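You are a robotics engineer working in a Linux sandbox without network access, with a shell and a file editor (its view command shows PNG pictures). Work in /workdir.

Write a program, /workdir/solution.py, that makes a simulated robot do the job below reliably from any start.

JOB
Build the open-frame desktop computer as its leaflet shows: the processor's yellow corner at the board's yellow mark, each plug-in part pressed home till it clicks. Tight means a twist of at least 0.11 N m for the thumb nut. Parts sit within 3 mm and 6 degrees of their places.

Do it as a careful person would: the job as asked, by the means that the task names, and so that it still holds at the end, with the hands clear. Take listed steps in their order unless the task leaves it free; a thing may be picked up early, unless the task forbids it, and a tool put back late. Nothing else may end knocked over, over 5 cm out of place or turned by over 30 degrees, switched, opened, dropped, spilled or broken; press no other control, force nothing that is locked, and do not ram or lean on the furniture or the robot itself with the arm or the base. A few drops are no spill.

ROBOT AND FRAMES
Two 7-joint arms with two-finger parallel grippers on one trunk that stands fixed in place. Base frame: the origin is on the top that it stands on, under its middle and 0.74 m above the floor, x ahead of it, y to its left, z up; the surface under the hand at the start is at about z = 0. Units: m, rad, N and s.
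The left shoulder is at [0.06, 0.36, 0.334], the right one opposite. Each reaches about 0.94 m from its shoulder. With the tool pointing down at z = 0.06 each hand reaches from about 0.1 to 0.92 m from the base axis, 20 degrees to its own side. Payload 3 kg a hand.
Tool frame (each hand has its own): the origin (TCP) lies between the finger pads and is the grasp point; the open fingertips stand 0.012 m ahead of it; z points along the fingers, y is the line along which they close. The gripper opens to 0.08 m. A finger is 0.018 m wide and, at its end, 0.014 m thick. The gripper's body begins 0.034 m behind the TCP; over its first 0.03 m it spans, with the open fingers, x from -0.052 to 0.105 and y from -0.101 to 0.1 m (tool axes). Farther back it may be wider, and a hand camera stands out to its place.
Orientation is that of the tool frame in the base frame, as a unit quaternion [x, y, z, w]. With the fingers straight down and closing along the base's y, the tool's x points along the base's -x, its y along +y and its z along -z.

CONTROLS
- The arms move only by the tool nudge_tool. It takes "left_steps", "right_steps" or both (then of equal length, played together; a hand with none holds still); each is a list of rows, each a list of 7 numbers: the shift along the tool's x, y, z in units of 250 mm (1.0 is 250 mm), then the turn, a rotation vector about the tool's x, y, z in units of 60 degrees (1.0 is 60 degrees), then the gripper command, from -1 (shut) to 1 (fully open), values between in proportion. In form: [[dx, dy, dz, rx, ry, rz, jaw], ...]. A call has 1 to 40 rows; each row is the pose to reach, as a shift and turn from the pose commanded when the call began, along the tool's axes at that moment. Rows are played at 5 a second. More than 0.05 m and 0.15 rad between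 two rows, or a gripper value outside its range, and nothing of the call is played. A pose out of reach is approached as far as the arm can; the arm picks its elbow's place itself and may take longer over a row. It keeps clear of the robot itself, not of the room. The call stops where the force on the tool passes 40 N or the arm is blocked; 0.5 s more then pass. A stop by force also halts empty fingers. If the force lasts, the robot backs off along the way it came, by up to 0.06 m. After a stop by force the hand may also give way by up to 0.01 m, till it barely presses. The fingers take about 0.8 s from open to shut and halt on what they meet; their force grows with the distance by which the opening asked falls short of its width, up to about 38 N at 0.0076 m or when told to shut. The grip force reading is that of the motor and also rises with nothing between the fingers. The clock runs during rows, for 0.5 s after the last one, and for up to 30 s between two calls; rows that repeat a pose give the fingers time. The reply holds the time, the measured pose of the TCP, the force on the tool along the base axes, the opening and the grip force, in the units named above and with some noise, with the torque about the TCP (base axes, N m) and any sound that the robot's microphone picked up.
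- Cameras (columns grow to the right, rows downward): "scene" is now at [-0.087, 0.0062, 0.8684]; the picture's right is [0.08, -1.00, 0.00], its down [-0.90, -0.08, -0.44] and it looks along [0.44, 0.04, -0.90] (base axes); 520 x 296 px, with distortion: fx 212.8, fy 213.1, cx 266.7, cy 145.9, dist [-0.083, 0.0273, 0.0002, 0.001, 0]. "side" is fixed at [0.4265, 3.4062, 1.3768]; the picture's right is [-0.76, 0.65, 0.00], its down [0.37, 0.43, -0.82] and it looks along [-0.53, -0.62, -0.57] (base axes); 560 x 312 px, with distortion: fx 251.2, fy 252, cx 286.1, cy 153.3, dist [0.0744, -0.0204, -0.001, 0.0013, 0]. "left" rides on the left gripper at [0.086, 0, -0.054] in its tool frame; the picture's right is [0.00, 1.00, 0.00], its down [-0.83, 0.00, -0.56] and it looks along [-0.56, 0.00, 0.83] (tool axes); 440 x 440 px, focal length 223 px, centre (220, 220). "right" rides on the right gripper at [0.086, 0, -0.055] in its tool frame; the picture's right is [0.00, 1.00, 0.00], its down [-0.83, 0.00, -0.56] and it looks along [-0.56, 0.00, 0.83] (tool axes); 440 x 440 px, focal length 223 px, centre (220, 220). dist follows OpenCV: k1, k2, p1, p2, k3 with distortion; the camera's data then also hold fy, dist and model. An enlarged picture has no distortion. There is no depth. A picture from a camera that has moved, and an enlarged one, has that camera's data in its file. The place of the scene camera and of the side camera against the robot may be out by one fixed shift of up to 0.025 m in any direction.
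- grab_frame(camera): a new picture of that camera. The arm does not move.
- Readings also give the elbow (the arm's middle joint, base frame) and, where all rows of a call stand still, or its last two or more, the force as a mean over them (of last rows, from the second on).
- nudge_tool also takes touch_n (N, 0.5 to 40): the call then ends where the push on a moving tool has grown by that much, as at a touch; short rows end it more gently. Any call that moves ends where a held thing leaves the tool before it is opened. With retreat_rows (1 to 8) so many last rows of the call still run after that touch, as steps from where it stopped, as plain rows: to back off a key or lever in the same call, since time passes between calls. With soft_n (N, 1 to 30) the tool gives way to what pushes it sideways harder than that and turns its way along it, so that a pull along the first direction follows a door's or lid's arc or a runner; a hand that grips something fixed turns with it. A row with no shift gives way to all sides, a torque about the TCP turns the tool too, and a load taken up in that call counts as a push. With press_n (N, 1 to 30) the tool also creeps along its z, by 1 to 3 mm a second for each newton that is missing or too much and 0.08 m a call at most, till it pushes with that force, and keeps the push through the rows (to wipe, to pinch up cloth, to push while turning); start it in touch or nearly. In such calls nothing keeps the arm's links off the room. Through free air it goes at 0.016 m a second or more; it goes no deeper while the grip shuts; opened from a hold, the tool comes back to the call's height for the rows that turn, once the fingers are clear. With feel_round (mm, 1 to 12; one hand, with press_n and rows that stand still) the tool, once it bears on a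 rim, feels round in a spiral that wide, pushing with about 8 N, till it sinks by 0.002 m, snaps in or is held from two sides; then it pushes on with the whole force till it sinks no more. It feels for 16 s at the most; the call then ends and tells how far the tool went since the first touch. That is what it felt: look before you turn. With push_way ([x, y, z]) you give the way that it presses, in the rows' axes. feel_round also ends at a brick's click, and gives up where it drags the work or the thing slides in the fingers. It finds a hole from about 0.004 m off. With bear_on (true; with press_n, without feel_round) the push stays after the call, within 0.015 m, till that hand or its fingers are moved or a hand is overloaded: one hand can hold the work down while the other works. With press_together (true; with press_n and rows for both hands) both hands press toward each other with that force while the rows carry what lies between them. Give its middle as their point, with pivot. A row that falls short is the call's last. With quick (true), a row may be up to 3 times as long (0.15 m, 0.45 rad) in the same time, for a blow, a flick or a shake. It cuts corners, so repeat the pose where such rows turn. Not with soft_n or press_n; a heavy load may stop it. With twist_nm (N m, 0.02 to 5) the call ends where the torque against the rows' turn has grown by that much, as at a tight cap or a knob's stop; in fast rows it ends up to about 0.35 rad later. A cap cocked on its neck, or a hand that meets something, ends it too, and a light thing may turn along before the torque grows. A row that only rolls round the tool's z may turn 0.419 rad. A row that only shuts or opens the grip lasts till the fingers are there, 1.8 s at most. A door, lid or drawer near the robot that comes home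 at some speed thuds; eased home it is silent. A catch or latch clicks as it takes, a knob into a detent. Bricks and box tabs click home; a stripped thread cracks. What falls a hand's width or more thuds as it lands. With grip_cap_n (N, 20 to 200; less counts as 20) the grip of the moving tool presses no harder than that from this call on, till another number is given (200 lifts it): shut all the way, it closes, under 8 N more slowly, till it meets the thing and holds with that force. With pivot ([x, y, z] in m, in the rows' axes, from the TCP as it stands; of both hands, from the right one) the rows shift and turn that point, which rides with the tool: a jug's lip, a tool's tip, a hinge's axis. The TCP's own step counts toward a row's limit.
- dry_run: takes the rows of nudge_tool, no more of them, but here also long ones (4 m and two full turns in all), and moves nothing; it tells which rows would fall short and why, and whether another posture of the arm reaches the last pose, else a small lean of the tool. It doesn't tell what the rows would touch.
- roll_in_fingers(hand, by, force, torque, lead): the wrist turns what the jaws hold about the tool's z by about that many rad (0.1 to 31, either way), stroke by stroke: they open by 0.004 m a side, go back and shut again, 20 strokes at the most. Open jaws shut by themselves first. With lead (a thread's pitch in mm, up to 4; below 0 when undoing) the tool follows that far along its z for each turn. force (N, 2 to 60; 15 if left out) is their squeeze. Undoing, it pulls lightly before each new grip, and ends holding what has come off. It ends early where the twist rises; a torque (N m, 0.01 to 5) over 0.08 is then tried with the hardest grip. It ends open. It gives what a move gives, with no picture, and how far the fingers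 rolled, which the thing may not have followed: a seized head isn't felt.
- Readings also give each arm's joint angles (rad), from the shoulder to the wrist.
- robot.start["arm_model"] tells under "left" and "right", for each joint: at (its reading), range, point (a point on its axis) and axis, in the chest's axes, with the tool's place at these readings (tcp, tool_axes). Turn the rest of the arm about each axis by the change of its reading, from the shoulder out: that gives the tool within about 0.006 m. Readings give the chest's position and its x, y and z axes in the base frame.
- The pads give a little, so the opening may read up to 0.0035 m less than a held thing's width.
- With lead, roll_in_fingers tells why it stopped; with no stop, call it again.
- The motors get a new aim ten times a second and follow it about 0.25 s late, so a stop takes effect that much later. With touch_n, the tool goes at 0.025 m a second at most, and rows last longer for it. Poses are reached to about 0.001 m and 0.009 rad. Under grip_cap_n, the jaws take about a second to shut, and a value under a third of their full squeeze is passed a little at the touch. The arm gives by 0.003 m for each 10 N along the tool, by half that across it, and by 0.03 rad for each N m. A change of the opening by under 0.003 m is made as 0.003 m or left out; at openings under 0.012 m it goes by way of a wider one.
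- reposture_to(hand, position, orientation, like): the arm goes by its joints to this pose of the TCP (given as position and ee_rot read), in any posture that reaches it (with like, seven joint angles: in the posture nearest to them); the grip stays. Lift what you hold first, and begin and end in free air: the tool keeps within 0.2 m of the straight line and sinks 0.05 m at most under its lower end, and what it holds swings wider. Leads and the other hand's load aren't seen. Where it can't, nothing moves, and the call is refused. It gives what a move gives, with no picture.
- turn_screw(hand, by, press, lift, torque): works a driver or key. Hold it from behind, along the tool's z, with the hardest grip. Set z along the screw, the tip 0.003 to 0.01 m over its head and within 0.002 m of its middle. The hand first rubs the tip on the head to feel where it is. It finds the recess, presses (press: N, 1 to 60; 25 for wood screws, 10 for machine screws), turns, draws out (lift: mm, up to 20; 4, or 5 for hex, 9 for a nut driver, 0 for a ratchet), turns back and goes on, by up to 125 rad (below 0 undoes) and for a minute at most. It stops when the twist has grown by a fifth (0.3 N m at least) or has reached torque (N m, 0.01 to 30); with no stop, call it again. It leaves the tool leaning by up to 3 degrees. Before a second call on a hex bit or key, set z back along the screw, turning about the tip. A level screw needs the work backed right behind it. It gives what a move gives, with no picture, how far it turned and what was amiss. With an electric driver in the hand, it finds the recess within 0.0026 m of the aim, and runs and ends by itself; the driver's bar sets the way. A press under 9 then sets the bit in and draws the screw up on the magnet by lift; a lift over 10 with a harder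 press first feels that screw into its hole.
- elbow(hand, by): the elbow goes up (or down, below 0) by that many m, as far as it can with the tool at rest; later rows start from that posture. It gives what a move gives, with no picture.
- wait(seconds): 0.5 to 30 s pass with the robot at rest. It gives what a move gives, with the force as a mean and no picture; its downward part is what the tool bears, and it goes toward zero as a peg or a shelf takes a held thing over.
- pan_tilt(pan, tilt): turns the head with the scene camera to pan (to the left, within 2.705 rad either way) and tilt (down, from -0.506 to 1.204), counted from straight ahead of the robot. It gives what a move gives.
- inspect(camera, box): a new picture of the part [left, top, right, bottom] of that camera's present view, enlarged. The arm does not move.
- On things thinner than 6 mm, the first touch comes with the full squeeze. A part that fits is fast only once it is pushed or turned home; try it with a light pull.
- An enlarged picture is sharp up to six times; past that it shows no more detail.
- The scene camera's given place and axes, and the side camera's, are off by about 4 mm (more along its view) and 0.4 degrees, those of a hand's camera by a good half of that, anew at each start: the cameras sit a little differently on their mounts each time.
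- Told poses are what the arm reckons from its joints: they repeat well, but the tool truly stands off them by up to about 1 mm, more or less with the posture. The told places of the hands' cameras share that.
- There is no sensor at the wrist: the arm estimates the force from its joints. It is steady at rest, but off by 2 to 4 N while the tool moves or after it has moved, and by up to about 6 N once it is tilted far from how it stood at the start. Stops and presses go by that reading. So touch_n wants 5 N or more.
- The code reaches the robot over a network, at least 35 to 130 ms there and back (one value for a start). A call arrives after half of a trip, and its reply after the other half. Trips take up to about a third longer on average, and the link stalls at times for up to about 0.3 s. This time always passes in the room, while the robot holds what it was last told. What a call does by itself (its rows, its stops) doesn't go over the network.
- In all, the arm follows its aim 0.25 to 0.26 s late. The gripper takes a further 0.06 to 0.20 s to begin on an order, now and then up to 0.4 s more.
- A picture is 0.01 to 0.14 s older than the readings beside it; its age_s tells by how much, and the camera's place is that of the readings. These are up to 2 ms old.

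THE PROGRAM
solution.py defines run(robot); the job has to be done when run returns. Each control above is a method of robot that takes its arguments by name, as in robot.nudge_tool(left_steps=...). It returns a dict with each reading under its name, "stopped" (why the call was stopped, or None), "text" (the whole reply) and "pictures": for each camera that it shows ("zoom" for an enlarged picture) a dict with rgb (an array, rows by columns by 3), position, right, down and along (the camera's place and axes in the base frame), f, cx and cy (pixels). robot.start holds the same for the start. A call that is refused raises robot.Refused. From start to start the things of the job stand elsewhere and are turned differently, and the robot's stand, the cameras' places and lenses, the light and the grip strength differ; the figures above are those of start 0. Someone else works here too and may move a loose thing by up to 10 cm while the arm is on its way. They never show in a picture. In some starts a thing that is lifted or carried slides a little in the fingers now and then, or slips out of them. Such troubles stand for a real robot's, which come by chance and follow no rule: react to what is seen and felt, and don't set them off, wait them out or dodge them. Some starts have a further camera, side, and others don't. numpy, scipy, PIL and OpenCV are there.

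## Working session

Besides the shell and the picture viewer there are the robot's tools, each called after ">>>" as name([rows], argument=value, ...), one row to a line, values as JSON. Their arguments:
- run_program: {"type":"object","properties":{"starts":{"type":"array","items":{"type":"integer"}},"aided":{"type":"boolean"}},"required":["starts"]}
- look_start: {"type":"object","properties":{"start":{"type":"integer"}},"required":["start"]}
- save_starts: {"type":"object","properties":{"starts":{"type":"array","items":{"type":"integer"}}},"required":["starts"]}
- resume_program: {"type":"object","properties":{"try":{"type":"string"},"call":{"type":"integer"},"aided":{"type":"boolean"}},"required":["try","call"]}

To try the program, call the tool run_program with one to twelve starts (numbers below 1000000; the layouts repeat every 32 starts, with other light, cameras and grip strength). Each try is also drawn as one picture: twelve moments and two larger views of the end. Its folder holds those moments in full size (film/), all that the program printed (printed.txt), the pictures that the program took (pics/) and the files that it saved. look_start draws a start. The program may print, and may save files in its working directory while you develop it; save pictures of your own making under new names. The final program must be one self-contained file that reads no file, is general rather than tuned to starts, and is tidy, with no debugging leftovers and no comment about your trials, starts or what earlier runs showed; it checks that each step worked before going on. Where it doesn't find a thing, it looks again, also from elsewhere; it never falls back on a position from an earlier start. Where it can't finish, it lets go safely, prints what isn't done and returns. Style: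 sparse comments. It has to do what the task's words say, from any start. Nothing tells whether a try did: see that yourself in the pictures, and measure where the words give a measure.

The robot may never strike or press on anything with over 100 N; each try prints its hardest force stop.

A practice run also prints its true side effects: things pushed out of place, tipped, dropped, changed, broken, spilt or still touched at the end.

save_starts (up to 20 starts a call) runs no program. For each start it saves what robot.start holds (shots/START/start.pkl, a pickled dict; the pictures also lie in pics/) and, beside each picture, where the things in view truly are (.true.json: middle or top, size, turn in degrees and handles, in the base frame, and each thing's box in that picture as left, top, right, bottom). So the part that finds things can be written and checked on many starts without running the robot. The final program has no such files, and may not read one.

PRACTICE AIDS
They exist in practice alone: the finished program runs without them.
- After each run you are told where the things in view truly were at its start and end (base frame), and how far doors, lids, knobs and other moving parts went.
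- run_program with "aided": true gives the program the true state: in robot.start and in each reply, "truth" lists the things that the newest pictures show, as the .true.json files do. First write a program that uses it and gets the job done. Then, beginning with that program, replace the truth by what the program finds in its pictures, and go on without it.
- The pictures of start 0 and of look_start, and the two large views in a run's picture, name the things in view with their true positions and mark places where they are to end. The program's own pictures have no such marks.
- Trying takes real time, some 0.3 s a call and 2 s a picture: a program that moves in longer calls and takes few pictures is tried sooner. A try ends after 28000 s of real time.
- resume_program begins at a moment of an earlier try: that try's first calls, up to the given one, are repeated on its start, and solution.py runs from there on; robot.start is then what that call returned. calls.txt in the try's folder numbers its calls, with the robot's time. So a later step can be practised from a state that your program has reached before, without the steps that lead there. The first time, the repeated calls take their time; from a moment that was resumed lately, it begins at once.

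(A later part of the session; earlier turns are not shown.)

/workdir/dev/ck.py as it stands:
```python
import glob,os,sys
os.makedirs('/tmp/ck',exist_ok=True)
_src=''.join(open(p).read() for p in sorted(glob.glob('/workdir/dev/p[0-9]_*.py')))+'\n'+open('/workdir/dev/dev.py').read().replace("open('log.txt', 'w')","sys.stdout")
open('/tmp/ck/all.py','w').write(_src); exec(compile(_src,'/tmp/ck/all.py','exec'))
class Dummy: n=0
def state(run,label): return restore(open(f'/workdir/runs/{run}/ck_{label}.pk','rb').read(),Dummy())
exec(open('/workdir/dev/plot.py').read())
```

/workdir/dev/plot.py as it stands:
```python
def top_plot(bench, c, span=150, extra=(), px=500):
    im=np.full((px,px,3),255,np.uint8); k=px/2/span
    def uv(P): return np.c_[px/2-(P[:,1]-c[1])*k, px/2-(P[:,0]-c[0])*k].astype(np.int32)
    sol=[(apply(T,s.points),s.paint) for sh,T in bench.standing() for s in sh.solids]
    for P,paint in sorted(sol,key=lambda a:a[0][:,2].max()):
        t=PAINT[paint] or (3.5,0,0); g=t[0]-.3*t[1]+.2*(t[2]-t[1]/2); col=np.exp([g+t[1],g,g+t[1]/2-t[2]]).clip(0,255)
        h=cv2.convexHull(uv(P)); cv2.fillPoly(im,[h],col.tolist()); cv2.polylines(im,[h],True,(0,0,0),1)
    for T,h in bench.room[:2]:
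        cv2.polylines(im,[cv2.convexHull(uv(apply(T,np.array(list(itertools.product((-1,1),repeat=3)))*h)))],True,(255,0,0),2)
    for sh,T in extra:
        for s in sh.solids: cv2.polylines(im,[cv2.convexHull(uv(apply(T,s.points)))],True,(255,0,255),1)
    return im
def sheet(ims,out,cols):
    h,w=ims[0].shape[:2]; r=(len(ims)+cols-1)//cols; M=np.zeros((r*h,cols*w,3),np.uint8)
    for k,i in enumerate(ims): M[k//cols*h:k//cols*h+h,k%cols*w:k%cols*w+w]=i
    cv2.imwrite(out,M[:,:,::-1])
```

```bash
cd /workdir && cat dev/p6_grip.py && cat t41.py t42.py
```

```text
# ---------------------------------------------------------------- choosing a grip

DOWN = np.array([0, 0, -1.0])
NUT_OPENING = 19.5
PAD_FACE = np.array([(x, 0, z) for x in np.arange(-8.5, 9) for z in np.arange(-9.875, 12, 0.25)])


class Seat:
    """Where a part belongs on its `base`. It meets the base `mouth` above there, and may be let go from `stands` down."""

    def __init__(self, part, base, place, mouth, stands=0.0):
        self.part, self.base, self.local, self.mouth, self.stands = part, base, pose(*place), mouth, stands
        self.clicks = part not in (SPACER, BOARD, NUT, PROCESSOR)

    @property
    def T(self):
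        return self.base.T @ self.local


class Grip:
    """The tool's pose in the part's frame; the fingertips reach `depth` past the face that they come from."""

    def __init__(self, T, width, depth=0.0, cost=0.0, rough=False):
        self.T, self.width, self.depth, self.cost, self.rough = T, width, depth, cost, rough


@functools.lru_cache(None)
def grips(part, way, tilts=(0,)):
    """Grips that come along `way`, one of the part's axes; the best come first."""
    way, found = np.array(way), []
    down = np.abs(way).argmax()
    for across, sign, whole in itertools.product({0, 1, 2} - {down}, (1, -1), (False, True)):
        body = part.body.copy()
        if whole:
            body[across] = part.shape.points[:, across].min(), part.shape.points[:, across].max()
        size, middle = body[:, 1] - body[:, 0], body.mean(1)
        repeated = down == 2 and (part.turns != 1 and sign < 0 or part.turns in (0, 4) and across == 0)
        repeated |= whole and (way[2] < 0 or np.abs(body - part.body).max() < 2)
        if size[across] > 68 or repeated or (part is BUTTON and across == 2):
            continue
        T = np.eye(4)
        T[:3, 1], T[:3, 2] = sign * np.eye(3)[across], way
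        T[:3, 0] = np.cross(T[:3, 1], T[:3, 2])
        length = size[3 - down - across]
        depths = {min(d, size[down] - 0.3) for d in (3.3, 4.5, 5.5, 6.5, 8, 11, 14, 18, 22)}
        offsets = np.linspace(-1, 1, 11) * max(length / 2 - 9, length / 2 + 4 if length < 45 else 0)
        if part.turns == 0 and across != 2:
            depths, offsets = (depths, [0]) if down == 2 else ([size[down] - 0.3], offsets)
        pads = [grid((8, 0, 9), 1) + (0, side * (size[across] / 2 - 0.8), 3) for side in (-1, 1)]
        for depth, offset, tilt in itertools.product(depths, offsets, tilts):
            G = T.copy()
            G[:3, 3] = middle + way * (depth - size[down] / 2) + offset * T[:3, 0]
            G = G @ pose(ry=tilt) @ pose(z=-12)
            overlap, under = min(1, (length / 2 + 9 - abs(offset)) / min(18, length)), apply(G, PAD_FACE)
            area = ((under > body[:, 0]) & (under < body[:, 1])).all(1).mean() * 18 * 22
            cost = (16 * min(18, length) / (area + 1) + 2 * (1 - overlap) + abs(offset) / 20 + abs(tilt) / 12
                    + size[across] / 100)
            if (cost < 16 and clearance(finger_shape(round(size[across]) + 2), G, [(part.shape, pose())]) > 0
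                    and (not whole or all(part.shape.distance(apply(G, pad)).min() < 0 for pad in pads))):
                found.append(Grip(G, size[across], depth, cost + whole))
    return sorted(found, key=lambda grip: grip.cost)


def equals(part, T):
    """The poses that leave the part looking as it does at T."""
    return [T @ pose(rz=turn) for turn in np.arange(0, 360, 360 / (part.turns or 36))]


def room_for(tool, opening, things):
    """How far the hand keeps off the things, the bench and the zone that the robot guards round its arms' feet."""
    hand = hand_shape(round(2 * opening) / 2)
    palm = apply(tool, hand.samples[hand.samples[:, 2] < -33, :3])[:, :2] - SHOULDERS[int(tool[1, 3] < 0)]
    room = min(norm(palm, axis=1).min() - 103, 0.8 + apply(tool, hand.points)[:, 2].min())
    return room if room < 0 else min(room, clearance(hand, tool, things))


def hidden(tool, things):
    """Does anything stand between the hand's camera and its fingertips?"""
    eye = (tool @ MOUNT)[:3, 3]
    sight = apply(tool, (0, 0, 8)) - eye
    return any(shape.cast(apply(inv(T), eye), unit(sight)[None] @ T[:3, :3])[0][0] < norm(sight) - 3 for shape, T in things)


def tightness(room):
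    return np.inf if room < 0.3 else 1.5 / (room + 0.3)


def awkward(tool):
    return 0.1 * (1 + tool[0, 0])


def loosened(width):
    return max(12.0, width + 4)


def screwing(tool, seat):
    return hand_down(*seat.T[:2, 3], seat.T[2, 3] + 16.5, yaw_of(tool) + 180)


class Plan:
    """`arm` takes the thing with `grip`; with a `second` grip it then hands it to the other arm."""

    def __init__(self, cost=np.inf, arm=None, grip=None, opening=None, tool=None, second=None):
        self.cost, self.arm, self.grip, self.opening, self.tool, self.second = cost, arm, grip, opening, tool, second


class Planner:
    """Weighs grips on one thing; `slack` is how much tighter than planned a seat may turn out."""

    def __init__(self, bench, thing, slack=0.0, without=()):
        self.bench, self.thing, self.slack = bench, thing, slack
        self.efforts, self.rooms, self.known_seconds = {}, {}, {}
        self.things = bench.standing(thing, *without) + bench.walls()[:2]

    def effort(self, arm, T):
        key = arm, tuple(np.round(T[:3, 3] / 30)), tuple(np.round(T[:3, :3].ravel() * 3))
        if key not in self.efforts:
            space = Space(arm.chain, self.bench.room, [], ())
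            self.efforts[key] = 0.4 * arm.posture(T, space, False, abs(T[2, 2]) < 0.8)[0]
        return self.efforts[key] + self.refusals(arm, T)

    def refusals(self, arm, T):
        return sum(2 * near(S, T, 15, 181) + 7 * near(S, T, 6, 20) for other, S in self.bench.refused if other is arm)

    def taking(self, tool, grip):
        """The cost of taking the thing with the tool there, and how far to open for it."""
        options = []
        for extra in 16, 10, 6:
            opening = max(12, min(80, grip.width + extra))
            room = room_for(tool, opening, self.things)
            options.append((tightness(room) + 4 / extra, opening))
            if room > 3:
                break
        cost, opening = min(options)
        return cost + (np.isfinite(cost) and hidden(tool, self.things)), opening

    def setting(self, tool, grip, seat):
        """The cost of setting the thing down with the tool there, and how far above its seat to let go."""
        if seat.part is NUT:
            upright = screwing(tool, seat)
            cost = tightness(room_for(shifted(tool, z=4), 20, self.things) + self.slack) + 4 * hidden(upright, self.things)
            return cost + (np.isfinite(cost) and 60 / (np.ptp(self.arc(upright)) + 1)), 0.0
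        options = [(np.inf, 0.0)]
        for rise in np.unique(np.linspace(0, seat.stands, 3)):
            above = shifted(tool, z=rise)
            room = min(room_for(above, opening, self.things) for opening in (grip.width, loosened(grip.width)))
            options.append((tightness(room if room > 0.3 else min(0.3, room + self.slack)) + (0.7 + rise / 3 if rise else 0), rise))
            if room > 2:
                break
        return min(options)

    def arc(self, tool, aside=0.0):
        """How far the hand can roll either way round a nut that sits `aside` from the middle of its pads."""
        def free(angle):
            key = round(yaw_of(tool @ pose(rz=angle)) / 2), aside
            if key not in self.rooms:
                self.rooms[key] = room_for(tool @ pose(rz=angle) @ pose(aside), NUT_OPENING, self.things)
            return self.rooms[key] > 0.5
        return np.array([way * len(list(itertools.takewhile(free, way * np.arange(1, 25)))) for way in (-2, 2)])

    def endings(self, grip, seat):
        return [(*self.setting(T @ grip.T, grip, seat), T @ grip.T) for T in equals(seat.part, seat.T)]

    def easiest(self, arm, options):
        """Of (cost, extra, tool) options, the best once the arm's effort is counted."""
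        best = np.inf, None, None
        for cost, extra, tool in sorted(options, key=lambda option: option[0] + awkward(option[2])):
            if cost + awkward(tool) >= best[0]:
                break
            best = min(best, (cost + awkward(tool) + self.effort(arm, tool), extra, tool), key=lambda option: option[0])
        return best

    def direct(self, seat):
        """One hand takes the thing from above and sets it in."""
        part, best = self.thing.part, Plan()
        for grip in grips(part, tuple(DOWN), (0, -15, 15)) if self.thing.T[2, 2] > 0.7 else ():
            if grip.cost + 0.7 >= best.cost:
                break
            ends = self.endings(grip, seat)
            if grip.cost + min(end[0] for end in ends) + 0.4 >= best.cost:
                continue
            starts = [(*self.taking(T @ grip.T, grip), T @ grip.T) for T in equals(part, self.thing.T)]
            for arm in self.bench.arms:
                start, end = self.easiest(arm, starts), self.easiest(arm, ends)
                if grip.cost + start[0] + end[0] < best.cost:
                    best = Plan(grip.cost + start[0] + end[0], arm, grip, *start[1:])
        return best

    def seconds(self, seat, arm):
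        """The best few grips with which that arm can set the thing in, each with its cost."""
        if arm not in self.known_seconds:
            found = []
            for grip in grips(seat.part, tuple(DOWN)):
                if found and grip.cost > found[0][0] + 1.2:
                    break
                cost = grip.cost + self.easiest(arm, self.endings(grip, seat))[0]
                found = sorted(found + [(cost, grip)], key=lambda pair: pair[0])
            self.known_seconds[arm] = [(cost, grip) for cost, grip in found[:30] if np.isfinite(cost)]
        return self.known_seconds[arm]

    def least(self, seat, *arms):
        """What it costs to set the thing in with the best of these arms, wherever it is taken from."""
        return min([cost for arm in arms for cost, _ in self.seconds(seat, arm)], default=np.inf)

    def relayed(self, seat):
        """One hand takes the thing as it lies and hands it to the other."""
        part, best = self.thing.part, Plan()
        for arm in self.bench.arms:
            seconds = self.seconds(seat, arm.other)
            for T in equals(part, self.thing.T) if seconds else ():
                way = np.round(DOWN @ T[:3, :3] * 0.62)
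                if DOWN @ T[:3, :3] @ way < (0.8 if part.turns else 0.99):
                    continue
                for grip in grips(part, tuple(way), (0, -15, 15, -30, 30)):
                    if grip.cost + seconds[0][0] + 0.8 >= best.cost:
                        break
                    cost, opening = self.taking(T @ grip.T, grip)
                    cost += grip.cost
                    for more, second in seconds:
                        if cost + more >= best.cost:
                            break
                        total = cost + more + tightness(between(grip, second))
                        if total < best.cost and total + self.effort(arm, T @ grip.T) < best.cost:
                            best = Plan(total + self.effort(arm, T @ grip.T), arm, grip, opening, T @ grip.T, second)
        return best

    def pinch(self, v):
        """Judges a pinch given by yaw, lean, roll and a shift from the thing's middle: (cost, (grip, opening), tool)."""
        thing = self.thing
        tool = hand_down(*thing.middle, *v[:2]) @ pose(rx=v[2]) @ pose(v[3], 0, v[5])
        P = apply(inv(tool) @ thing.T, thing.part.shape.samples[:, :3])
        P = P[(np.abs(P[:, 0]) < 9) & (P[:, 2] < 12)]
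        if len(P) < 4 or P[:, 2].min() < -26 or not 3 < np.ptp(P[:, 1]) < 72:
            return np.inf, None, None
        width, middle = np.ptp(P[:, 1]), (P[:, 1].max() + P[:, 1].min()) / 2
        ends = [P[side * (P[:, 1] - middle) > width / 2 - 0.5] for side in (-1, 1)]
        hold = min(np.minimum(9 - np.abs(end[:, 0]), 12 - end[:, 2]).max() for end in ends)
        aside = np.sign(v[4]) * np.clip(abs(v[4]) - 25, 0, 38 - width / 2)
        tool, opening = tool @ pose(y=middle + aside), np.clip(width + 2 * abs(aside) + 9, 12, 80)
        skew = 1 - np.abs(tool[:3, 1] @ thing.T[:3, :3]).max() if thing.part.turns else 0
        cost = 8 / (hold + 0.01) + 20 * skew + abs(v[1]) / 40 + abs(v[2]) / 15 + abs(v[3]) / 40 + (abs(middle) + abs(aside)) / 6
        if cost < 25:
            wrist = np.array([apply(tool, (0, 0, -back)) for back in (130, 190, 250, 310)])
            free = min([ball_distance(wrist, STAND).min() - 20] + [box_distance(wrist, *b).min() for b in self.bench.room]) - 55
            room = min(room_for(tool, jaw, self.things) for jaw in np.linspace(opening, width, 2 + int(abs(aside) / 6)))
            cost += min(tightness(room), 30 - room) + max(0, 10 - free) / 5
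        else:
            cost += 60
        return cost, (Grip(inv(thing.T) @ tool, width, 18 - P[:, 2].min(), rough=True), opening), tool

    def rough(self):
        """Any pinch by which the thing can be carried to a roomier place."""
        rng, reach = np.random.default_rng(len(self.bench.refused)), self.thing.part.radius
        low, high = np.array([(-180, -35, -25, -reach - 6, -60, -reach / 2 - 12), (180, 60, 25, reach + 6, 60, 6)])
        seeds = rng.uniform(low, high, (2500, 6))
        seeds[:, 1:3] *= rng.random((2500, 2)) < (0.7, 0.3)
        options = []
        for v in sorted(seeds, key=lambda v: self.pinch(v)[0])[:24]:
            best = self.pinch(v)
            for spread in 0.97 ** np.arange(70):
                step = rng.normal(size=6) * spread * (12, 12, 8, 5, 15, 3) * (rng.random(6) < 0.5)
                trial = self.pinch(v + step)
                v, best = (v + step, trial) if trial[0] < best[0] else (v, best)
            options += [best] * int(best[0] < 30)
        log('pinches', np.array([option[0] for option in options]))  #dbg
        (cost, extra, tool), arm = min(((self.easiest(arm, options), arm) for arm in self.bench.arms), key=lambda pair: pair[0][0])
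        return Plan() if tool is None else Plan(cost, arm, *extra, tool)


def between(first, second):
    """The room between two hands that hold one part."""
    least = 6.0
    for a, b in (first.width, second.width + 10), (loosened(first.width) + 2, second.width):
        least = min(least, clearance(hand_shape(round(a)), first.T, [(hand_shape(round(b)), second.T)]))
        if least < 0.3:
            break
    return least


import sys,time; sys.path.insert(0,'/workdir/dev')
exec(open('/workdir/dev/ck.py').read())
for run in ('036_start14','036_start12'):
  for label in (15,14,13,12):
    job=state(run,label); b=job.bench; seat=job.seats[0]
    nut=min([t for t in b.things if t.part is NUT and not t.fitted],key=lambda t:gap(t.T,seat.T)[0])
    for arm in b.arms:
        pl=Planner(b,nut); cost,g=pl.seconds(seat,arm)[0] if pl.seconds(seat,arm) else (np.inf,None)
        if g is None: print(arm.side,'none'); continue
        c,_,tool=pl.easiest(arm,pl.endings(g,seat)); q0=arm.q; arm.other.q=arm.other.posture(arm.other.home,arm.other.space(hands=False))[1]
        arm.q=arm.posture(tool,arm.space(),False)[1]; t0=time.time(); print(run,label,arm.side,round(cost,1),end=' '); job.rolls(arm,screwing(tool,seat),nut); arm.q=q0
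import sys,time; sys.argv=sys.argv[:1]
src=open('/workdir/t23.py').read(); exec(src[:src.index('def log')])
def runs(mask,angles):
    out=[];a=None
    for m,x in zip(list(mask)+[0],list(angles)+[angles[-1]+2]):
        if m and a is None: a=x
        if not m and a is not None: out.append((int(a),int(x-2))); a=None
    return out
job=world(0); b=job.bench
for seat in job.seats[:5]:
    th=[t for t in b.things if t.part is seat.part and not t.fitted][0]; th.put(seat.T,None); th.fitted=True
things=[(BOARD.shape,job.seats[4].T)]
angles=np.arange(-90,90,2)
for k in (0,1,2):
    seat=job.seats[4]; P=apply(seat.T,(*STUDS[k],0)); y0=yaw_of(seat.T)
    for opening,h,lean in (19.5,16.5,0),(18,16.5,0),(17,16.5,0),(18,17.5,0),(18,16.5,12),(18,16.5,-12):
        out=[]
        for aside in (-5,-3,0,3,5):
            out.append((aside,runs([room_for(hand_down(*P[:2],P[2]+h-12,y0+a,lean)@pose(aside,0,-12),opening,things)>0.4 for a in angles],angles)))
        print(k,opening,h,lean,out)
```

```bash
cd /workdir && sed -n 300,420p dev/p7_job.py
```

```text
    def hand_over(self, giver, seat):
        thing, taker = giver.held, giver.other
        seconds = Planner(self.bench, thing).seconds(seat, taker)
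        for attempt in range(4):
            cost, grip = min(((cost + tightness(between(giver.grip, second) + 0.7), second) for cost, second in seconds),
                             key=lambda pair: pair[0], default=(np.inf, None))
            taker.park()
            before, meetings = thing.local, self.meetings(giver, grip) if np.isfinite(cost) else []
            if not meetings:
                break
            T, q = meetings[attempt % len(meetings)]
            if not giver.go(T @ inv(before), q):
                continue
            self.regard(giver)
            if near(before, thing.local, 15, 10) and between(giver.grip, grip) > -0.7 and self.grasp(taker, thing, grip, grip.width + 10):
                giver.open_to(loosened(giver.width + 2))
                giver.move(giver.aim @ pose(z=-40), step=8)
                giver.glide(giver.aim @ pose(z=-70))
                giver.park()
                self.regard(taker)
                return taker
        taker.park()
        self.put_down(giver)

    def meetings(self, giver, grip):
        """Poses of the held part at which the other hand can take it, with the giver's joint angles."""
        thing, taker = giver.held, giver.other
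        turns = Rotation.random(4000, random_state=0).as_matrix()
        liking = sum(turns @ G[:3, 2] @ unit(np.array([0.3, -np.sign(arm.home[1, 3]), -1]))
                     for arm, G in ((giver, inv(thing.local)), (taker, grip.T)))
        options = []
        for k, i in enumerate(np.argsort(-liking)[:240:8]):
            T = pose(380 + 60 * (k % 2), 0, 220 + 60 * (k % 3))
            T[:3, :3] = turns[i]
            T = T @ pose(*-thing.part.shape.middle)
            cost, q = giver.posture(T @ inv(thing.local), giver.space(taker.q), True, False)
            if q is not None:
                options.append((cost + taker.posture(T @ grip.T, taker.space(q, False), False, False)[0], T, q))
        options.sort(key=lambda option: option[0])
        log('meetings', np.array([o[0] for o in options]))  #dbg
        return [(T, q) for cost, T, q in options[:3] if np.isfinite(cost)]

    def put_down(self, arm, away=None):
        """Lays the held part on a free patch of the bench, to be found anew; if it can, as it was picked up."""
        thing, bench = arm.held, self.bench
        log('PUT DOWN', thing.part.name)  #dbg
        bench.use(arm)
        spots = np.r_[300.0, 0, 10] + grid((260, 500, 0), 20)
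        free = np.min([box_distance(spots, *b) for b in bench.boxes() + bench.room] + [ball_distance(spots, STAND) - 100], 0)
        stretch = np.maximum(0, np.abs(norm(spots[:, None, :2] - SHOULDERS, axis=-1) - 490) - 150).sum(1)
        liking = np.minimum(free - thing.part.radius, 70) - norm(spots[:, :2] - arm.T[:2, 3], axis=1) / 20 - stretch / 6
        if away:
            liking += np.minimum(0, norm(spots - away.middle, axis=1) - thing.part.radius - 130)
        opening = min(80, arm.width + 30)
        for attitude in arm.attitude, arm.home:
            tools = (self.laying(arm, attitude, spot, opening) for spot in spots[np.argsort(-liking)[:120:4]])
            for tool in itertools.islice((tool for tool in tools if tool is not None), 4):
                if arm.go(shifted(tool, z=70)):
                    arm.move(shifted(tool, z=20), step=8, touch_n=10)
                    arm.move(shifted(tool, z=-12), step=3, touch_n=6)
                    arm.open_to(opening)
                    thing.put(thing.T, None)
                    arm.move(shifted(arm.aim, z=50), step=10)
                    raise Lost
        raise Trouble(f'no place to lay the {thing.part.name} down')

    def laying(self, arm, attitude, spot, opening):
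        """The tool's best pose for laying the held part on that spot."""
        thing, options = arm.held, []
        planner, shape = Planner(self.bench, thing), thing.part.shape
        for turn in range(0, 360, 30):
            tool = pose(rz=turn) @ attitude
            tool[:3, 3] = spot * (1, 1, 0) - tool[:3, :3] @ apply(thing.local, shape.middle)
            tool[2, 3] -= apply(tool @ thing.local, shape.points)[:, 2].min()
            room = min(room_for(shifted(tool, z=8), opening, planner.things), clearance(shape, tool @ thing.local, planner.things))
            options.append((tightness(room - 4), None, tool))
        cost, _, tool = planner.easiest(arm, options)
        return tool if cost < 7 else None

    # ---- setting

    def align(self, arm, seat, doubtful):
        """Brings the held part over its seat; gives the height at which the hand has to let go."""
        thing, base = arm.held, seat.base
        for _ in range(3):
            planner = Planner(self.bench, thing, 2.0)
            cost, rise, tool = planner.easiest(arm, planner.endings(arm.grip, seat))
            if tool is None or planner.refusals(arm, tool) and cost > planner.least(seat, arm.other) + 2:
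                break
            seat.local = inv(base.T) @ tool @ thing.local
            points, before = apply(seat.T, thing.part.shape.points), thing.local
            if not self.viewpoint(arm, tool, seat.mouth + 24):
                self.bench.refused.append((arm, tool))
                continue
            views = [arm.frame_on(points, 45)]
            if not self.find_seat(seat, views):
                self.bench.find_base(base)
                continue
            self.regard(arm)
            if not self.come_near(arm, self.tool_at(arm, seat, seat.mouth + 16)):
                self.bench.refused.append((arm, tool))
                continue
            self.find_seat(seat, views + [arm.frame_on(points, 45)])
            if thing.part in (SPACER, NUT):
                self.find_stud(arm, seat)
            self.regard(arm)
            if doubtful or thing.part in (MEMORY, CARD):
                self.side_look(arm, seat)
            if near(before, thing.local, 5, 3):
                log('rise', rise, 'depth', self.depth(arm))  #dbg
                return rise
        self.put_down(arm)

    def find_seat(self, seat, views):
        base = seat.base
        self.bench.dress(views, base)
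        fit = search(base.part.shape, [base.T], views, grid((6, 6, 0), 1.5), (3, 3, 1, 0, 0, 1), 'table', 1.5, pose(*seat.T[:3, 3]))
        log('base', fit.score, (fit.T @ seat.local - seat.T)[:3, 3], show(fit.T)[[0, 1, 2, 5]])  #dbg
        dump('base', self.robot, views, base.part.shape, base.T, fit.T)  #dbg
        if fit.score > 0.25:
            base.put(fit.T, base.on)
```

```bash
cd /workdir && cat dev/p4_hand.py && cat t23.py && cat dev/m1.py
```

```text
# ---------------------------------------------------------------- one arm with its hand and camera

# Stretches of a pad's outline: both ends and the way out of the pad.
PAD_EDGES = np.array([((8.8, 2.5, 9.3), (8.8, 8, 9.3), (0, 0, 1)), ((8.8, 9.5, 7.5), (8.8, 9.5, -3), (0, 1, 0)),
                      ((-8, 2.5, -6.2), (-8, 7, -6.2), (0, 0, -1)), ((-0.6, 8.1, -6.2), (-6.6, 8.1, -6.2), (0, 1, 0))])


@functools.lru_cache(None)
def hand_shape(opening):
    camera, stalk = [(93, -49), (71, -62), (85, -85), (108, -70)], [(20, -88), (25, -102), (75, -66), (82, -80)]
    solids = [box(-21, 21, -101, 101, -125, -34, 'finger'), box(-52, -20, -17, 17, -82, -45, 'finger')]
    solids += [Solid([(x, y, z) for x, z in side for y in (-16, 16)], 'finger') for side in (camera, stalk)]
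    outline = [(9, 0, 12), (9, 14, 12), (9, 0, -5), (10.5, 25, -22), (10.5, 25, -34), (10.5, 11, -34)]
    return Shape(solids + [Solid([(a * x, side * (opening / 2 + y), z) for x, y, z in outline for a in (-1, 1)], 'finger')
                           for side in (-1, 1)], step=4)


@functools.lru_cache(None)
def finger_shape(opening):
    return Shape(hand_shape(opening).solids[-2:], step=4)


def clearance(shape, T, things):
    """How far the shape at pose T keeps off these (shape, pose) pairs, counted up to 6 mm."""
    least, back = 6.0, inv(T)
    middles = apply(back, [S[:3, :3] @ other.middle + S[:3, 3] for other, S in things])
    for apart, (other, S) in zip(shape.distance(middles), things):
        if apart < other.radius + least:
            corners = apply(inv(S) @ T, shape.points)
            low, high = corners.min(0) - least, corners.max(0) + least
            if (low < other.middle + other.half).all() and (high > other.middle - other.half).all():
                edges = other.edges[:, other.edges[2] > low[2]].T
                least = min(least, other.distance(corners).min(), shape.distance(apply(back @ S, edges)).min(initial=least))
    return least


def camera_pose(picture):
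    T = pose(*(1000 * np.array(picture['position'])))
    T[:3, :3] = Rotation.from_matrix(np.c_[picture['right'], picture['down'], picture['along']]).as_matrix()
    return T


def pad_shift(view, tool, opening):
    """How far the dark finger pads seem to stand off their place, in the tool's axes, and how well they showed."""
    ends = np.array([(edge + np.outer((1, 1, 0), (0, opening / 2, 0))) * (1, side, 1) for edge in PAD_EDGES for side in (-1, 1)])
    a, b, out = (view.project(apply(tool, P)) for P in (ends[:, 0], ends[:, 1], ends[:, 0] + ends[:, 2]))
    across = unit(b - a) @ np.array([[0.0, 1.0], [-1.0, 0.0]])
    across = (across * np.sign((across * (out - a)).sum(1, keepdims=True)))[:, None]
    points, best = np.linspace(ends[:, 0], ends[:, 1], 8), np.zeros(3)
    for span, grain, step in (10, 0.8, 3.0), (1.6, 0.2, 1.2), (0.4, 0.05, 1.0):
        shifts = best + grid((span, span, 1.4 * span), grain) @ MOUNT[:3, :3].T
        uv = view.project(apply(tool, points[:, :, None] + shifts))
        inner, outer = (view.sample(uv + k * step * across, 0.7 * step)[..., 0] for k in (-1, 1))
        rise = (np.exp(outer) - np.exp(inner)).mean(0)
        if step > 2:
            scores = (np.clip(outer - inner, -0.4, 0.6) - 0.3 * inner).mean((0, 1))
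        else:
            scores = (rise / (np.abs(rise).max(1, keepdims=True) + 2)).mean(0)
        best = shifts[scores.argmax()]
    return best, scores.max()


def hand_looking(eye, target, yaw=0.0):
    along = unit(np.subtract(target, eye))
    right = unit(np.cross(pose(rz=yaw)[:3, 0], along))
    T = pose(*eye)
    T[:3, :3] = np.c_[right, np.cross(along, right), along]
    return T @ inv(MOUNT)


class Arm:
    """`T` is the tool's measured pose, `aim` its commanded one, `camera` the camera's true pose on the tool."""

    def __init__(self, robot, side, bench):
        self.robot, self.side, self.bench = robot, side, bench
        self.chain = Chain(robot.start['arm_model'][side], pose(*(1000 * np.array(robot.start['chest position']))))
        self.home = hand_down(260, self.chain.points[0, 1], 480)
        self.jaw, self.other, self.attitude = 80.0, None, self.home
        self.read(robot.start)
        self.aim = self.T
        self.camera = inv(self.T) @ camera_pose(robot.start['pictures'][side])

    def read(self, reply):
        def value(name):
            return np.array(reply[f'{self.side}_{name}'], float)
        self.T = pose(*(1000 * value('position')))
        self.T[:3, :3] = Rotation.from_quat(value('ee_rot')).as_matrix()
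        self.q, self.width = value('joint angles'), 1000 * float(value('grip_width'))
        self.force, self.moment, self.squeeze = value('contact_force'), value('moment'), float(value('finger_force'))
        self.stopped, self.text = reply['stopped'], reply['text']
        heard = ' '.join(line for line in self.text.split('\n') if line.startswith('heard'))
        self.bench.clicks += heard.count('snap') - heard.count('pop')

    @property
    def balked(self):
        """The last move fell short, and not for a light touch."""
        return any(words in self.text for words in ('out of reach', 'was blocked', 'passed its limit'))

    @property
    def held(self):
        return next((thing for thing in self.bench.things if thing.on is self), None)

    def play(self, rows, **options):
        """Runs through rows of (pose, opening); tells whether it got to the end."""
        steps = [[*(untwist(inv(self.aim) @ T) / np.repeat([250, 60], 3)).tolist(), float(jaw) / 40 - 1] for T, jaw in rows]
        self.read(self.robot.nudge_tool(**{self.side + '_steps': steps}, **options))
        poses, self.jaw = [self.aim] + [T for T, _ in rows], rows[-1][1]
        arrived = not self.stopped and 'out of reach' not in self.text
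        if "row's line" in self.text:
            line = [a @ twist(k * untwist(inv(a) @ b)) for a, b in zip(poses, poses[1:]) for k in np.linspace(0, 1, 30)]
            self.aim = min(line, key=lambda T: norm((T - self.T) * (60, 60, 60, 1)))
        else:
            self.aim = poses[-1] if arrived and 'press_n' not in options else self.T
        self.check_hold()
        return arrived

    def check_hold(self):
        if self.held and self.jaw == 0 and (self.width < 0.7 or 'left the tool' in self.text):
            raise Lost

    def rows(self, a, b, step=25.0):
        d = untwist(inv(a) @ b)
        n = int(max(norm(d[:3]) / step, norm(d[3:]) / 6)) + 1
        return [(a @ twist(d * (k + 1) / n), self.jaw) for k in range(n)]

    def move(self, *goals, step=25.0, **options):
        rows = [row for a, b in zip((self.aim, *goals), goals) for row in self.rows(a, b, step)]
        return all(self.play(rows[i:i + 40], **options) for i in range(0, len(rows), 40))

    def open_to(self, opening):
        self.play([(self.aim, min(opening, 80.0))])

    @property
    def grip(self):
        return Grip(inv(self.held.local), self.width + 1)

    @property
    def load(self):
        return self.held.part.balls(self.held.local) if self.held else ()

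    def space(self, other=None, hands=True):
        """With the other arm at the joint angles `other`; its hand counts only with `hands`."""
        P, r = self.other.chain.balls(self.other.q if other is None else other, self.other.load)
        count = None if hands else len(self.chain.radii) - len(HAND_BALLS) - 1
        return Space(self.chain, self.bench.room, self.bench.boxes(), np.c_[P[0], r][:count], self.load)

    def posture(self, T, space, in_transit=True, thorough=True):
        """The least awkward joint angles for T, with their cost."""
        best = np.inf, None
        for spare in (0, 60, 300) if thorough else (0,):
            Q = self.chain.postures(T, self.q, spare)
            if len(Q):
                free = space.clearance(Q, in_transit)
                cramped = np.maximum(0, 30 - free) / 15 + np.maximum(0, 15 - free) / 1.5
                cost = self.chain.strain(Q) + cramped + 0.1 * np.abs(Q - self.q).max(1)
                cost[free < 0] = np.inf
                best = min(best, (cost.min(), Q[cost.argmin()]), key=lambda pair: pair[0])
            if best[0] < 3:
                break
        return best

    def go(self, T, q=None):
        """A planned move through free air."""
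        space = self.space()
        q = self.posture(T, space)[1] if q is None else q
        if q is None:
            return False
        for attempt in range(3):
            self.rise(40 * attempt)
            path = space.path(self.q, q, attempt)
            if path and self.follow(path, T):
                return True
        log('go failed', self.side, show(T), path is None)  #dbg
        return False

    def swing(self, q, T=None):
        """One move by the joints; tells whether the robot took it on."""
        T = self.chain.tools(q)[0] if T is None else T
        try:
            self.read(self.robot.reposture_to(hand=self.side, position=(T[:3, 3] / 1000).tolist(), like=q.tolist(),
                                              orientation=Rotation.from_matrix(T[:3, :3]).as_quat().tolist()))
        except self.robot.Refused:
            return False
        self.aim = self.T if self.stopped else T
        self.check_hold()
        return True

    def follow(self, path, T):
        for a, b in zip(path, path[1:]):
            line, count = np.linspace(a, b, 31)[1:-1], int(np.abs(b - a)[:6].max() / 1.2) + 1
            for even in np.linspace(a, b, count + 1)[1:-1]:
                q = line[(norm(line - even, axis=1) + (np.abs(line[:, 5]) < WRIST_BEND)).argmin()]
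                if self.swing(q) and self.stopped:
                    return False
            if not self.swing(b, T if b is path[-1] else None) or self.stopped:
                return False
        return True

    def lifted(self, T, q, space, least=0.0, way=(0, 0, 1)):
        """The first pose on the way up from T that is clear of all things, with its joint angles."""
        best = -np.inf, T, q
        for height in np.arange(least, least + 141, 10):
            above = shifted(T, *(height * np.array(way)))
            (q,), (solved,) = self.chain.solve(above, [q], rounds=12)
            free = space.clearance(q)[0] - height / 40
            if solved and free > best[0]:
                best = free, above, q
            if not solved or free + height / 40 > 20:
                break
        return best

    def glide(self, *goals):
        """Short moves through free air that keep the arm's posture."""
        for T in goals:
            (q,), (solved,) = self.chain.solve(T, [self.q], rounds=20)
            if not (solved and self.follow([self.q, q], T) or self.move(T, touch_n=14)):
                return False
        return True

    def rise(self, least=0.0):
        outward = unit(min(self.aim[:2, 3] - SHOULDERS, key=norm))
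        for way in (0, 0, 1), (*(0.7 * outward), 0.7):
            free, above, _ = self.lifted(self.aim, self.q, self.space(), least, way)
            if gap(above, self.aim)[0] > 1:
                self.glide(above)
            if free > 0:
                break

    def park(self):
        if gap(self.T, self.home)[0] > 20 and not any(self.go(shifted(self.home, x, 0, z)) for x, z in ((0, 0), (90, 20), (170, -60))):
            raise Trouble(f'the {self.side} arm found no way back')

    def look(self, zoom=1.0, at=None):
        middle = np.array([220.0, 220.0])
        if at is not None:
            P = apply(inv(self.T @ MOUNT), at)
            middle = np.clip(middle + 223 * P[:2] / max(P[2], 1), 220 / zoom, 440 - 220 / zoom)
        frame = np.clip(np.r_[middle - 220 / zoom, middle + 220 / zoom], 0, 440)
        self.read(self.robot.wait(seconds=0.5))
        self.check_hold()
        picture = self.robot.inspect(camera=self.side, box=frame.tolist())['pictures']['zoom']
        view = View(picture, self.T @ self.camera)
        for arm in self, self.other:
            view.moving[arm] = (finger_shape if arm is self else hand_shape)(round(arm.width)), arm.T
            if arm.held:
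                view.moving[arm.held] = arm.held.part.shape, arm.held.T
        return view

    def calibrate(self):
        """Finds where the camera truly sits from a picture of the fingers."""
        self.open_to(50)
        found = []
        for lean in 0, -12, 10, -25:
            if self.go(self.home @ pose(ry=lean)):
                shift, score = pad_shift(self.look(2.1, apply(self.T, (4, 0, 2))), self.T, self.width)
                log('calibration', self.side, shift, score)  #dbg
                found += [shift] * int(score > 0.6)
                agreed = [other for other in found if norm(other - shift) < 0.6]
                if len(agreed) > 1:
                    self.camera = shifted(self.camera, *-np.mean(agreed, 0))
                    return
        raise Trouble(f'the {self.side} camera does not show the fingers well enough')

    def frame_on(self, points, margin):
        """A picture that just takes in these points."""
        P = apply(inv(self.T @ MOUNT), points)
        uv = P[:, :2] / np.maximum(P[:, 2:], 20)
        low, high = np.maximum(uv.min(0), -0.98), np.minimum(uv.max(0), 0.98)
        half = (high - low).max() / 2 + margin / np.median(P[:, 2])
        view = self.look(np.clip(0.98 / half, 1, 6), apply(self.T @ MOUNT, 100 * np.r_[(low + high) / 2, 1]))
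        view.close = True
        return view


"""offline: plans for every part in all 16 layouts, from the truth"""
import sys,time; sys.path.insert(0,'/workdir/dev')
exec(open('/workdir/dev/ck.py').read())
import json,multiprocessing
def world(s):
    job=state('034_start32','survey'); b=job.bench; b.refused=[]; b.things=[]; b.add(FOOTING,pose())
    seen={}
    for l in json.load(open(glob.glob(f'/workdir/runs/00[89]_start{s}/truth.json')[0])):
        for t in l or []: seen[t['name'],tuple(np.round(t['centre'],2))]=t
    N={'open computer frame':FRAME,'main board':BOARD,'brass spacer':SPACER,'thumb nut':NUT,'processor':PROCESSOR,'graphics card':CARD,'power button module':BUTTON,'drive module':DRIVE,'heat sink':SINK,'cooling fan':FAN,'processor block':PAD,'card holder':HOLDER,'computer leaflet':LEAFLET}
    ly=0; lx=590
    for t in seen.values():
        p=N.get(t['name']); c=1000*np.array(t['centre'])
        if p is None: continue
        if p is LEAFLET: lx,ly=c[0]-47,c[1]; continue
        if any(x.part is p and norm(x.middle[:2]-c[:2])<12 for x in b.things): continue
        T=pose(*c[:2],max(0,1000*t['foot_top_z'][0])*(p in(BOARD,BUTTON,PROCESSOR)),rz=t['yaw'])@laid(p,pose(rx=90) if p in(CARD,BUTTON) else pose())
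        th=b.add(p,T)
        if p is FRAME: T[2,3]=0; b.frame=th
        if p is BOARD: b.board=th; b.add(REST,shifted(T,z=-T[2,3]))
        if p is HOLDER: b.holder=th; [b.add(q,X,th) for q,X in IN_HOLDER]
    b.leaflet=b.add(LEAFLET,pose(lx,ly,0,rz=-90)); b.mat=pose(0,ly); b.furnish(); job.list_seats()
    return job
def log(*a): pass
def test(s):
    job=world(s); b=job.bench; out=[]; t0=time.time()
    for seat in job.seats:
        loose=[t for t in b.things if t.part is seat.part and not t.fitted]
        if not loose: out.append('?'+seat.part.name[:4]); continue
        th=min(loose,key=lambda t:gap(t.T,seat.T)[0]); pl=Planner(b,th); p=pl.direct(seat); k=''
        if p.cost>16: p=min(p,pl.relayed(seat),key=lambda o:o.cost); k='h'*(p.second is not None)
        le=pl.least(seat,*b.arms); txt='%s%.0f%s/%.0f'%(seat.part.name.split()[-1][:2],p.cost,k,le)
        if p.cost>le+6:
            r=pl.rough(); txt+='[(%d,%d) rough %.0f %s]'%(*th.middle[:2],r.cost,r.arm and (r.arm.side[0],round(tilt_of(r.tool)),r.opening,round(r.grip.depth-6)))
        out.append(txt); th.put(seat.T,seat.base); th.fitted=True
        if seat.part is BOARD: th.put(th.T,None)
    return '%d %s  %.0fs'%(s,' '.join(out),time.time()-t0)
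if __name__=='__main__':
    with multiprocessing.Pool(os.cpu_count()) as P:
        for l in P.imap(test,[int(a) for a in sys.argv[1:]] or range(16)): print(l,flush=True)
def run(robot):
    robot=Spy(robot)
    try:
        if STATE: job=restore(STATE,robot); [a.read(robot.start) for a in job.bench.arms]
        else: job=Job(robot)
        try:
            if not STATE:
                job.bench.overview(); job.bench.survey(); job.list_seats(); checkpoint(job,'survey')
            job.build()
        except (Trouble, robot.Refused) as e:
            log('STOPPED',e,traceback.format_exc()); print('Stopped:',e,len(job.seats))
        job.withdraw(); log('END',robot.n,robot.t)
    except Exception: log('EXC',traceback.format_exc()); print('EXC')
```

```bash
cd /workdir && cat dev/ed.py dev/ck.py && cat dev/p2_parts.py | sed -n 1,140p
```

```text
def sub(p,*pairs):
    p='/workdir/dev/'+p; s=open(p).read()
    for a,b in pairs:
        assert s.count(a)==1,(p,a,s.count(a)); s=s.replace(a,b)
    open(p,'w').write(s)
def cut(p,a,b,new):
    p='/workdir/dev/'+p; s=open(p).read(); i=s.index(a); j=s.index(b,i) if b else len(s)
    open(p,'w').write(s[:i]+new+s[j:])
import glob,os,sys
os.makedirs('/tmp/ck',exist_ok=True)
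_src=''.join(open(p).read() for p in sorted(glob.glob('/workdir/dev/p[0-9]_*.py')))+'\n'+open('/workdir/dev/dev.py').read().replace("open('log.txt', 'w')","sys.stdout")
open('/tmp/ck/all.py','w').write(_src); exec(compile(_src,'/tmp/ck/all.py','exec'))
class Dummy: n=0
def state(run,label): return restore(open(f'/workdir/runs/{run}/ck_{label}.pk','rb').read(),Dummy())
exec(open('/workdir/dev/plot.py').read())
# ---------------------------------------------------------------- the parts
# Each has its origin under its middle, with x to the right, y to the rear and z up as the leaflet draws it.

SIGNS = list(itertools.product((-1, 1), (-1, 1)))
UPRIGHT, UPSIDE_DOWN = [pose()], [pose(rx=180)]
ON_X, ON_Y = [pose(ry=90), pose(ry=-90)], [pose(rx=90), pose(rx=-90)]
ANY_WAY = UPRIGHT + UPSIDE_DOWN + ON_X + ON_Y
FLIPS, QUARTERS = [pose(rx=180), pose(ry=180), pose(rz=180)], [pose(rz=90), pose(rz=180), pose(rz=270)]
STUDS = [(76 * x, 76 * y) for x, y in SIGNS]
BOARD_ON_STAND = 23.0


class Part:
    """`body`: the box to grip; `turns`: its symmetry about z (0 if round); `rests`: how it is laid out;
    `rivals`: turns about its middle that leave it looking nearly the same."""

    def __init__(self, name, solids, body=None, turns=1, rests=UPRIGHT, rivals=(), step=1.5):
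        self.name, self.shape, self.turns = name, Shape(solids, step), turns
        self.body = None if body is None else np.reshape(body, (3, 2)).astype(float)
        self.rests = list(rests)
        self.rivals = [pose(*self.shape.middle) @ turn @ pose(*-self.shape.middle) for turn in rivals]
        self.radius = self.shape.radius

    def balls(self, T):
        """Balls that cover the part at pose T."""
        counts = np.ceil(self.shape.half / 14).astype(int)
        cell = self.shape.half / counts
        middles = list(itertools.product(*((2 * np.arange(n) + 1 - n) * c for n, c in zip(counts, cell))))
        return np.c_[apply(T, self.shape.middle + middles), np.full(len(middles), norm(cell))]


def overturned(part):
    return pose(*part.shape.middle, rx=180) @ pose(*-part.shape.middle)


def block(x, y, a, b, z0, z1, paint, **more):
    return box(x - a, x + a, y - b, y + b, z0, z1, paint, **more)


def socket(x, y, a, b, top, wall, paint, foot=0.0):
    return [block(x, y, a, b, foot, top, paint), block(x, y, a - wall, b - wall, top, top + 0.02, 'mouth')]


def ring(r, height, paint):
    return [lathe(0, 0, [(r - 0.5, 0), (r, 0.5), (r, height - 0.5), (r - 0.5, height)], paint, 32, crease=50),
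            disc(0, 0, 2.8, height + 0.03, 'mouth', 20, weight=0.4), disc(0, 0, 2.8, -0.01, 'mouth', 20, weight=0.4)]


def corner_mark(x, y, z):
    return prism([(x, y), (x + 12, y), (x, y + 12)], z, z + 0.05, 'yellow')


def board_solids():
    solids = [block(0, 0, 85, 85, -3, 0, 'pcb'), box(-85, -60.3, -51.2, 56, -0.5, 30, 'steel', bevel=0.6),
              block(-14, -47, 43, 10.7, 0, 3, 'black'), block(-10, 12, 23.75, 23.75, 0, 3, 'black'),
              block(-10, 12, 17.1, 17.1, 0, 3.05, 'gold'), corner_mark(-41.35, -19.33, 0)]
    solids += [disc(x, y, 5.5, 0.03, 'gold') for x, y in STUDS]
    for row in [(-36, 73, 13.4, 3.7, 7, 1.6, 'black'), (4, 73, 9.15, 5.4, 12, 1.8, 'steel'),
                (35, 4, 3.5, 66, 7.4, 1.55, 'black'), (56, 4, 3.5, 66, 7.4, 1.55, 'black'),
                (77, 4, 6.5, 27, 12, 1.85, 'cream'), (76, -46, 5.35, 7.9, 9, 1.6, 'black'),
                (-11, -71, 45, 3.9, 11.5, 2.1, 'cream')]:
        solids += socket(*row)
    for a, b in SIGNS:
        solids += [block(-10 + 22.85 * a, 12 + 18.05 * b, 1.45, 6.25, 3, 5.9, 'steel'),
                   block(-10 + 18.05 * a, 12 + 22.85 * b, 6.25, 1.45, 3, 5.9, 'steel'),
                   block(-14 + 38.2 * a, -47 + 12.15 * b, 6.1, 0.85, 0, 7.3, 'black')]
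    for a in (-1, 1):
        solids += [block(-14 + 43.05 * a, -47, 1.25, 13, 0, 7.3, 'black'),
                   lathe(-10, 12 + 36.5 * a, [(1.8, 0), (1.8, 17), (0.8, 19)], 'gold', 12)]
    for y in range(-12, 44, 11):
        solids += [block(-52.4, y, 3.25, 3.25, 0, 6, 'frame'), lathe(-45, y, [(2.5, 0), (2.5, 5.7)], 'steel', 12)]
    return solids


def holder_solids():
    solids = [prism(rounded(-115, 115, -117.5, 117.5, 6), 0, 8, 'rack')]
    for x, y, a, b, top in [(-88, 35, 6.5, 68.5, 15), (-50, 35, 6.5, 68.5, 15), (-5, 60, 8.8, 29.3, 18),
                            (85, 73, 15.4, 6, 14), (85, 25, 11.4, 7.5, 18), (0, -97.3, 59.5, 3.4, 19.5)]:
        solids.append(block(x, y, a, b, 8, top, 'rack'))
    return solids + socket(35, -12, 8, 10.4, 15.5, 5.2, 'rack', 8) + socket(-20, -85, 47.5, 6.7, 17, 5.4, 'rack', 8)


LEAFLET = Part('leaflet', [block(0, 148.5, 210, 148.5, -2, 0, 'white').moved(pose(rx=63))], step=6)
MAT = Part('mat', [box(-620, 630, -900, 0, -2, 0, 'table')], step=6)
FOOTING = Part('robot', [lathe(0, 0, [(54, 0), (54, 20), (44, 70)], 'frame'), box(-80, 68, -30, 30, 60, 135, 'black')] + [
    solid.moved(pose(60, y)) for y in (-360, 360) for solid in (
        prism([(14, -96), (14, 96), (-140, -74), (-140, 74)], 0, 16, 'white'),
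        Solid([(*p, z) for x, r, z in ((0, 74, 0), (0, 74, 30), (0, 57, 140), (-90, 66, 0), (-90, 60, 95))
               for p in circle(x, 0, r)], 'white'),
        lathe(0, 0, [(58, 140), (58, 333)], 'white'))], step=5)
FRAME = Part('frame', [prism(rounded(-107.1, 107.1, -107.1, 107.1, 11.6), 1.6, 11.9, 'frame'),
                       box(-100.4, 100.4, -105.3, -97.4, 12, 12.2, 'stripe')]
             + [lathe(x, y, [(2.1, 12), (2.1, 36.7), (1.05, 38.2)], 'white', 16) for x, y in STUDS], step=2)
STUD = Part('stud', [lathe(0, 0, [(2.1, 0), (2.1, 7.7), (1.05, 9.2)], 'white')], step=0.5)
HOLDER = Part('card holder', holder_solids(), step=2.5)
PAD = Part('processor block', [block(0, 0, 16, 26, 0, 14, 'white', bevel=0.6)], turns=2)
REST = Part('board rest', [block(0, 0, 60, 60, 0, 20, 'white', weight=0.01)])
BOARD = Part('main board', board_solids(), (-85, -60.3, -51.2, 56, 7, 30))
SPACER = Part('spacer', ring(6, 14, 'gold'), (-6, 6, -6, 6, 0, 14), 0, step=0.7)
NUT = Part('thumb nut', ring(7.95, 10, 'red'), (-8, 8, -8, 8, 0, 10), 0, step=0.7)
DRIVE = Part('drive', [block(0, 0, 40, 9.9, 0, 2.1, 'black'), block(0, 0, 40, 9.8, 2.1, 9, 'teal')]
             + [block(0, 4.5 * k, 40, 0.78, 9, 12.8, 'teal') for k in range(-2, 3)],
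             (-40, 40, -10, 10, 0, 12.8), 2)
PROCESSOR = Part('processor', [block(0, 0, 20, 20, 0, 1.4, 'pcb'), block(0, 0, 16.5, 16.5, 1.4, 4.5, 'steel', bevel=0.35),
                               corner_mark(-15, -15, 4.5)],
                 (-16.5, 16.5, -16.5, 16.5, 1.4, 4.5), rivals=QUARTERS, step=1)
STICK = Part('boot stick', [block(0, 0, 6, 2.3, 0, 10, 'steel'), block(0, 0, 9, 4, 9.5, 41.8, 'yellow', bevel=1.2)],
             (-9, 9, -4, 4, 11, 42), 2, rivals=FLIPS[:1], step=1)
WIRELESS = Part('wireless card', [block(0, 0, 10.5, 0.8, 0, 4, 'gold'), block(0, 0, 10.5, 0.8, 4, 32, 'green'),
                                  box(-9.4, 9.4, -3.1, -0.8, 9, 28, 'steel')],
                (-10.4, 10.4, -3.2, 0.8, 8, 32), rivals=FLIPS, step=1)
SINK = Part('heat sink', [block(3.06 * k, 0, 0.55, 28, 8, 34, 'fins', weight=1.0 if abs(k) == 9 else 0.25) for k in range(-9, 10)]
            + [block(0, 0, 28, 28, 4.3, 8, 'fins'), block(0, 0, 18, 18, 0, 4.3, 'steel', weight=0),
               block(0, 0, 8, 42.5, 4.3, 7.4, 'steel')]
            + [disc(0, y, 2.75, 7.43, 'mouth', 16) for y in (-36.5, 36.5)]
            + [lathe(23.5 * a, 23.5 * b, [(1.4, 34), (1.4, 39), (1, 40)], 'steel', 12) for a, b in SIGNS],
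            (-28, 28, -28, 28, 8, 34), 2)
FAN = Part('fan', [block(0, 0, 28, 28, 0, 14, 'orange'), disc(0, 0, 25.8, 14.03, 'black', 48),
                   disc(0, 0, 25.8, -0.01, 'black', 48), block(0, 0, 26, 1.5, -0.1, 0, 'orange'), block(0, 0, 1.5, 26, -0.1, 0, 'orange')]
           + [disc(23.5 * a, 23.5 * b, 2.1, z, 'mouth', 12) for a, b in SIGNS for z in (14.03, -0.01)],
           (-28, 28, -28, 28, 0, 14), 4)
MEMORY = Part('memory module', [block(0, 0, 0.7, 63, 0, 4, 'gold'), block(0, 0, 0.7, 63, 4, 7, 'pcb'),
                                block(0, 0, 3, 66.5, 6.3, 33.8, 'red'), box(-3.25, 3.25, 29.8, 62.3, 27, 34, 'white')],
              (-3, 3, -66, 66, 7, 33.7), rivals=FLIPS)
POWER = Part('power module', [block(0, 0, 3.4, 24, 0, 11, 'black'), block(0, 0, 4.5, 25, 10.5, 40, 'purple', bevel=0.6)],
             (-4.5, 4.5, -25, 25, 11, 40), 2, rivals=FLIPS[:1])
BUTTON = Part('power button', [block(0, 0, 2.45, 5, 0, 8, 'black'), block(0, 0, 7.9, 7.9, 7.9, 24, 'white', bevel=0.8),
                               lathe(0, 0, [(5.4, 24), (5.4, 25.5)], 'green')],
              (-8, 8, -8, 8, 8, 24), 2, ON_X[:1] + ON_Y[:1], QUARTERS[:1], step=0.8)
CARD = Part('graphics card', [box(-58, 92, -0.8, 1.8, 9, 66, 'black'), block(0, 0, 42, 0.8, 4.2, 9, 'black'),
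                              box(-42, -31.1, -0.8, 0.8, 0, 4.2, 'gold'), box(-28.9, 42, -0.8, 0.8, 0, 4.2, 'gold'),
                              box(-54, 90, -17, -0.8, 11, 65.5, 'blue', bevel=0.8), box(-59.3, -58, -17, 1.8, 9, 70, 'steel')],
            (-54, 90, -17, 1.8, 9, 66), 1, ON_Y[:1])

DRAB = CARD, SINK, BUTTON  # their colours tell little
IN_HOLDER = [(MEMORY, pose(-88, 35, 9)), (MEMORY, pose(-50, 35, 9)), (POWER, pose(-5, 60, 9)),
             (STICK, pose(85, 25, 9)), (WIRELESS, pose(85, 73, 9))]
STOCKED = Part('card holder', HOLDER.shape.solids + [s.moved(T) for part, T in IN_HOLDER for s in part.shape.solids], step=2.5)
```

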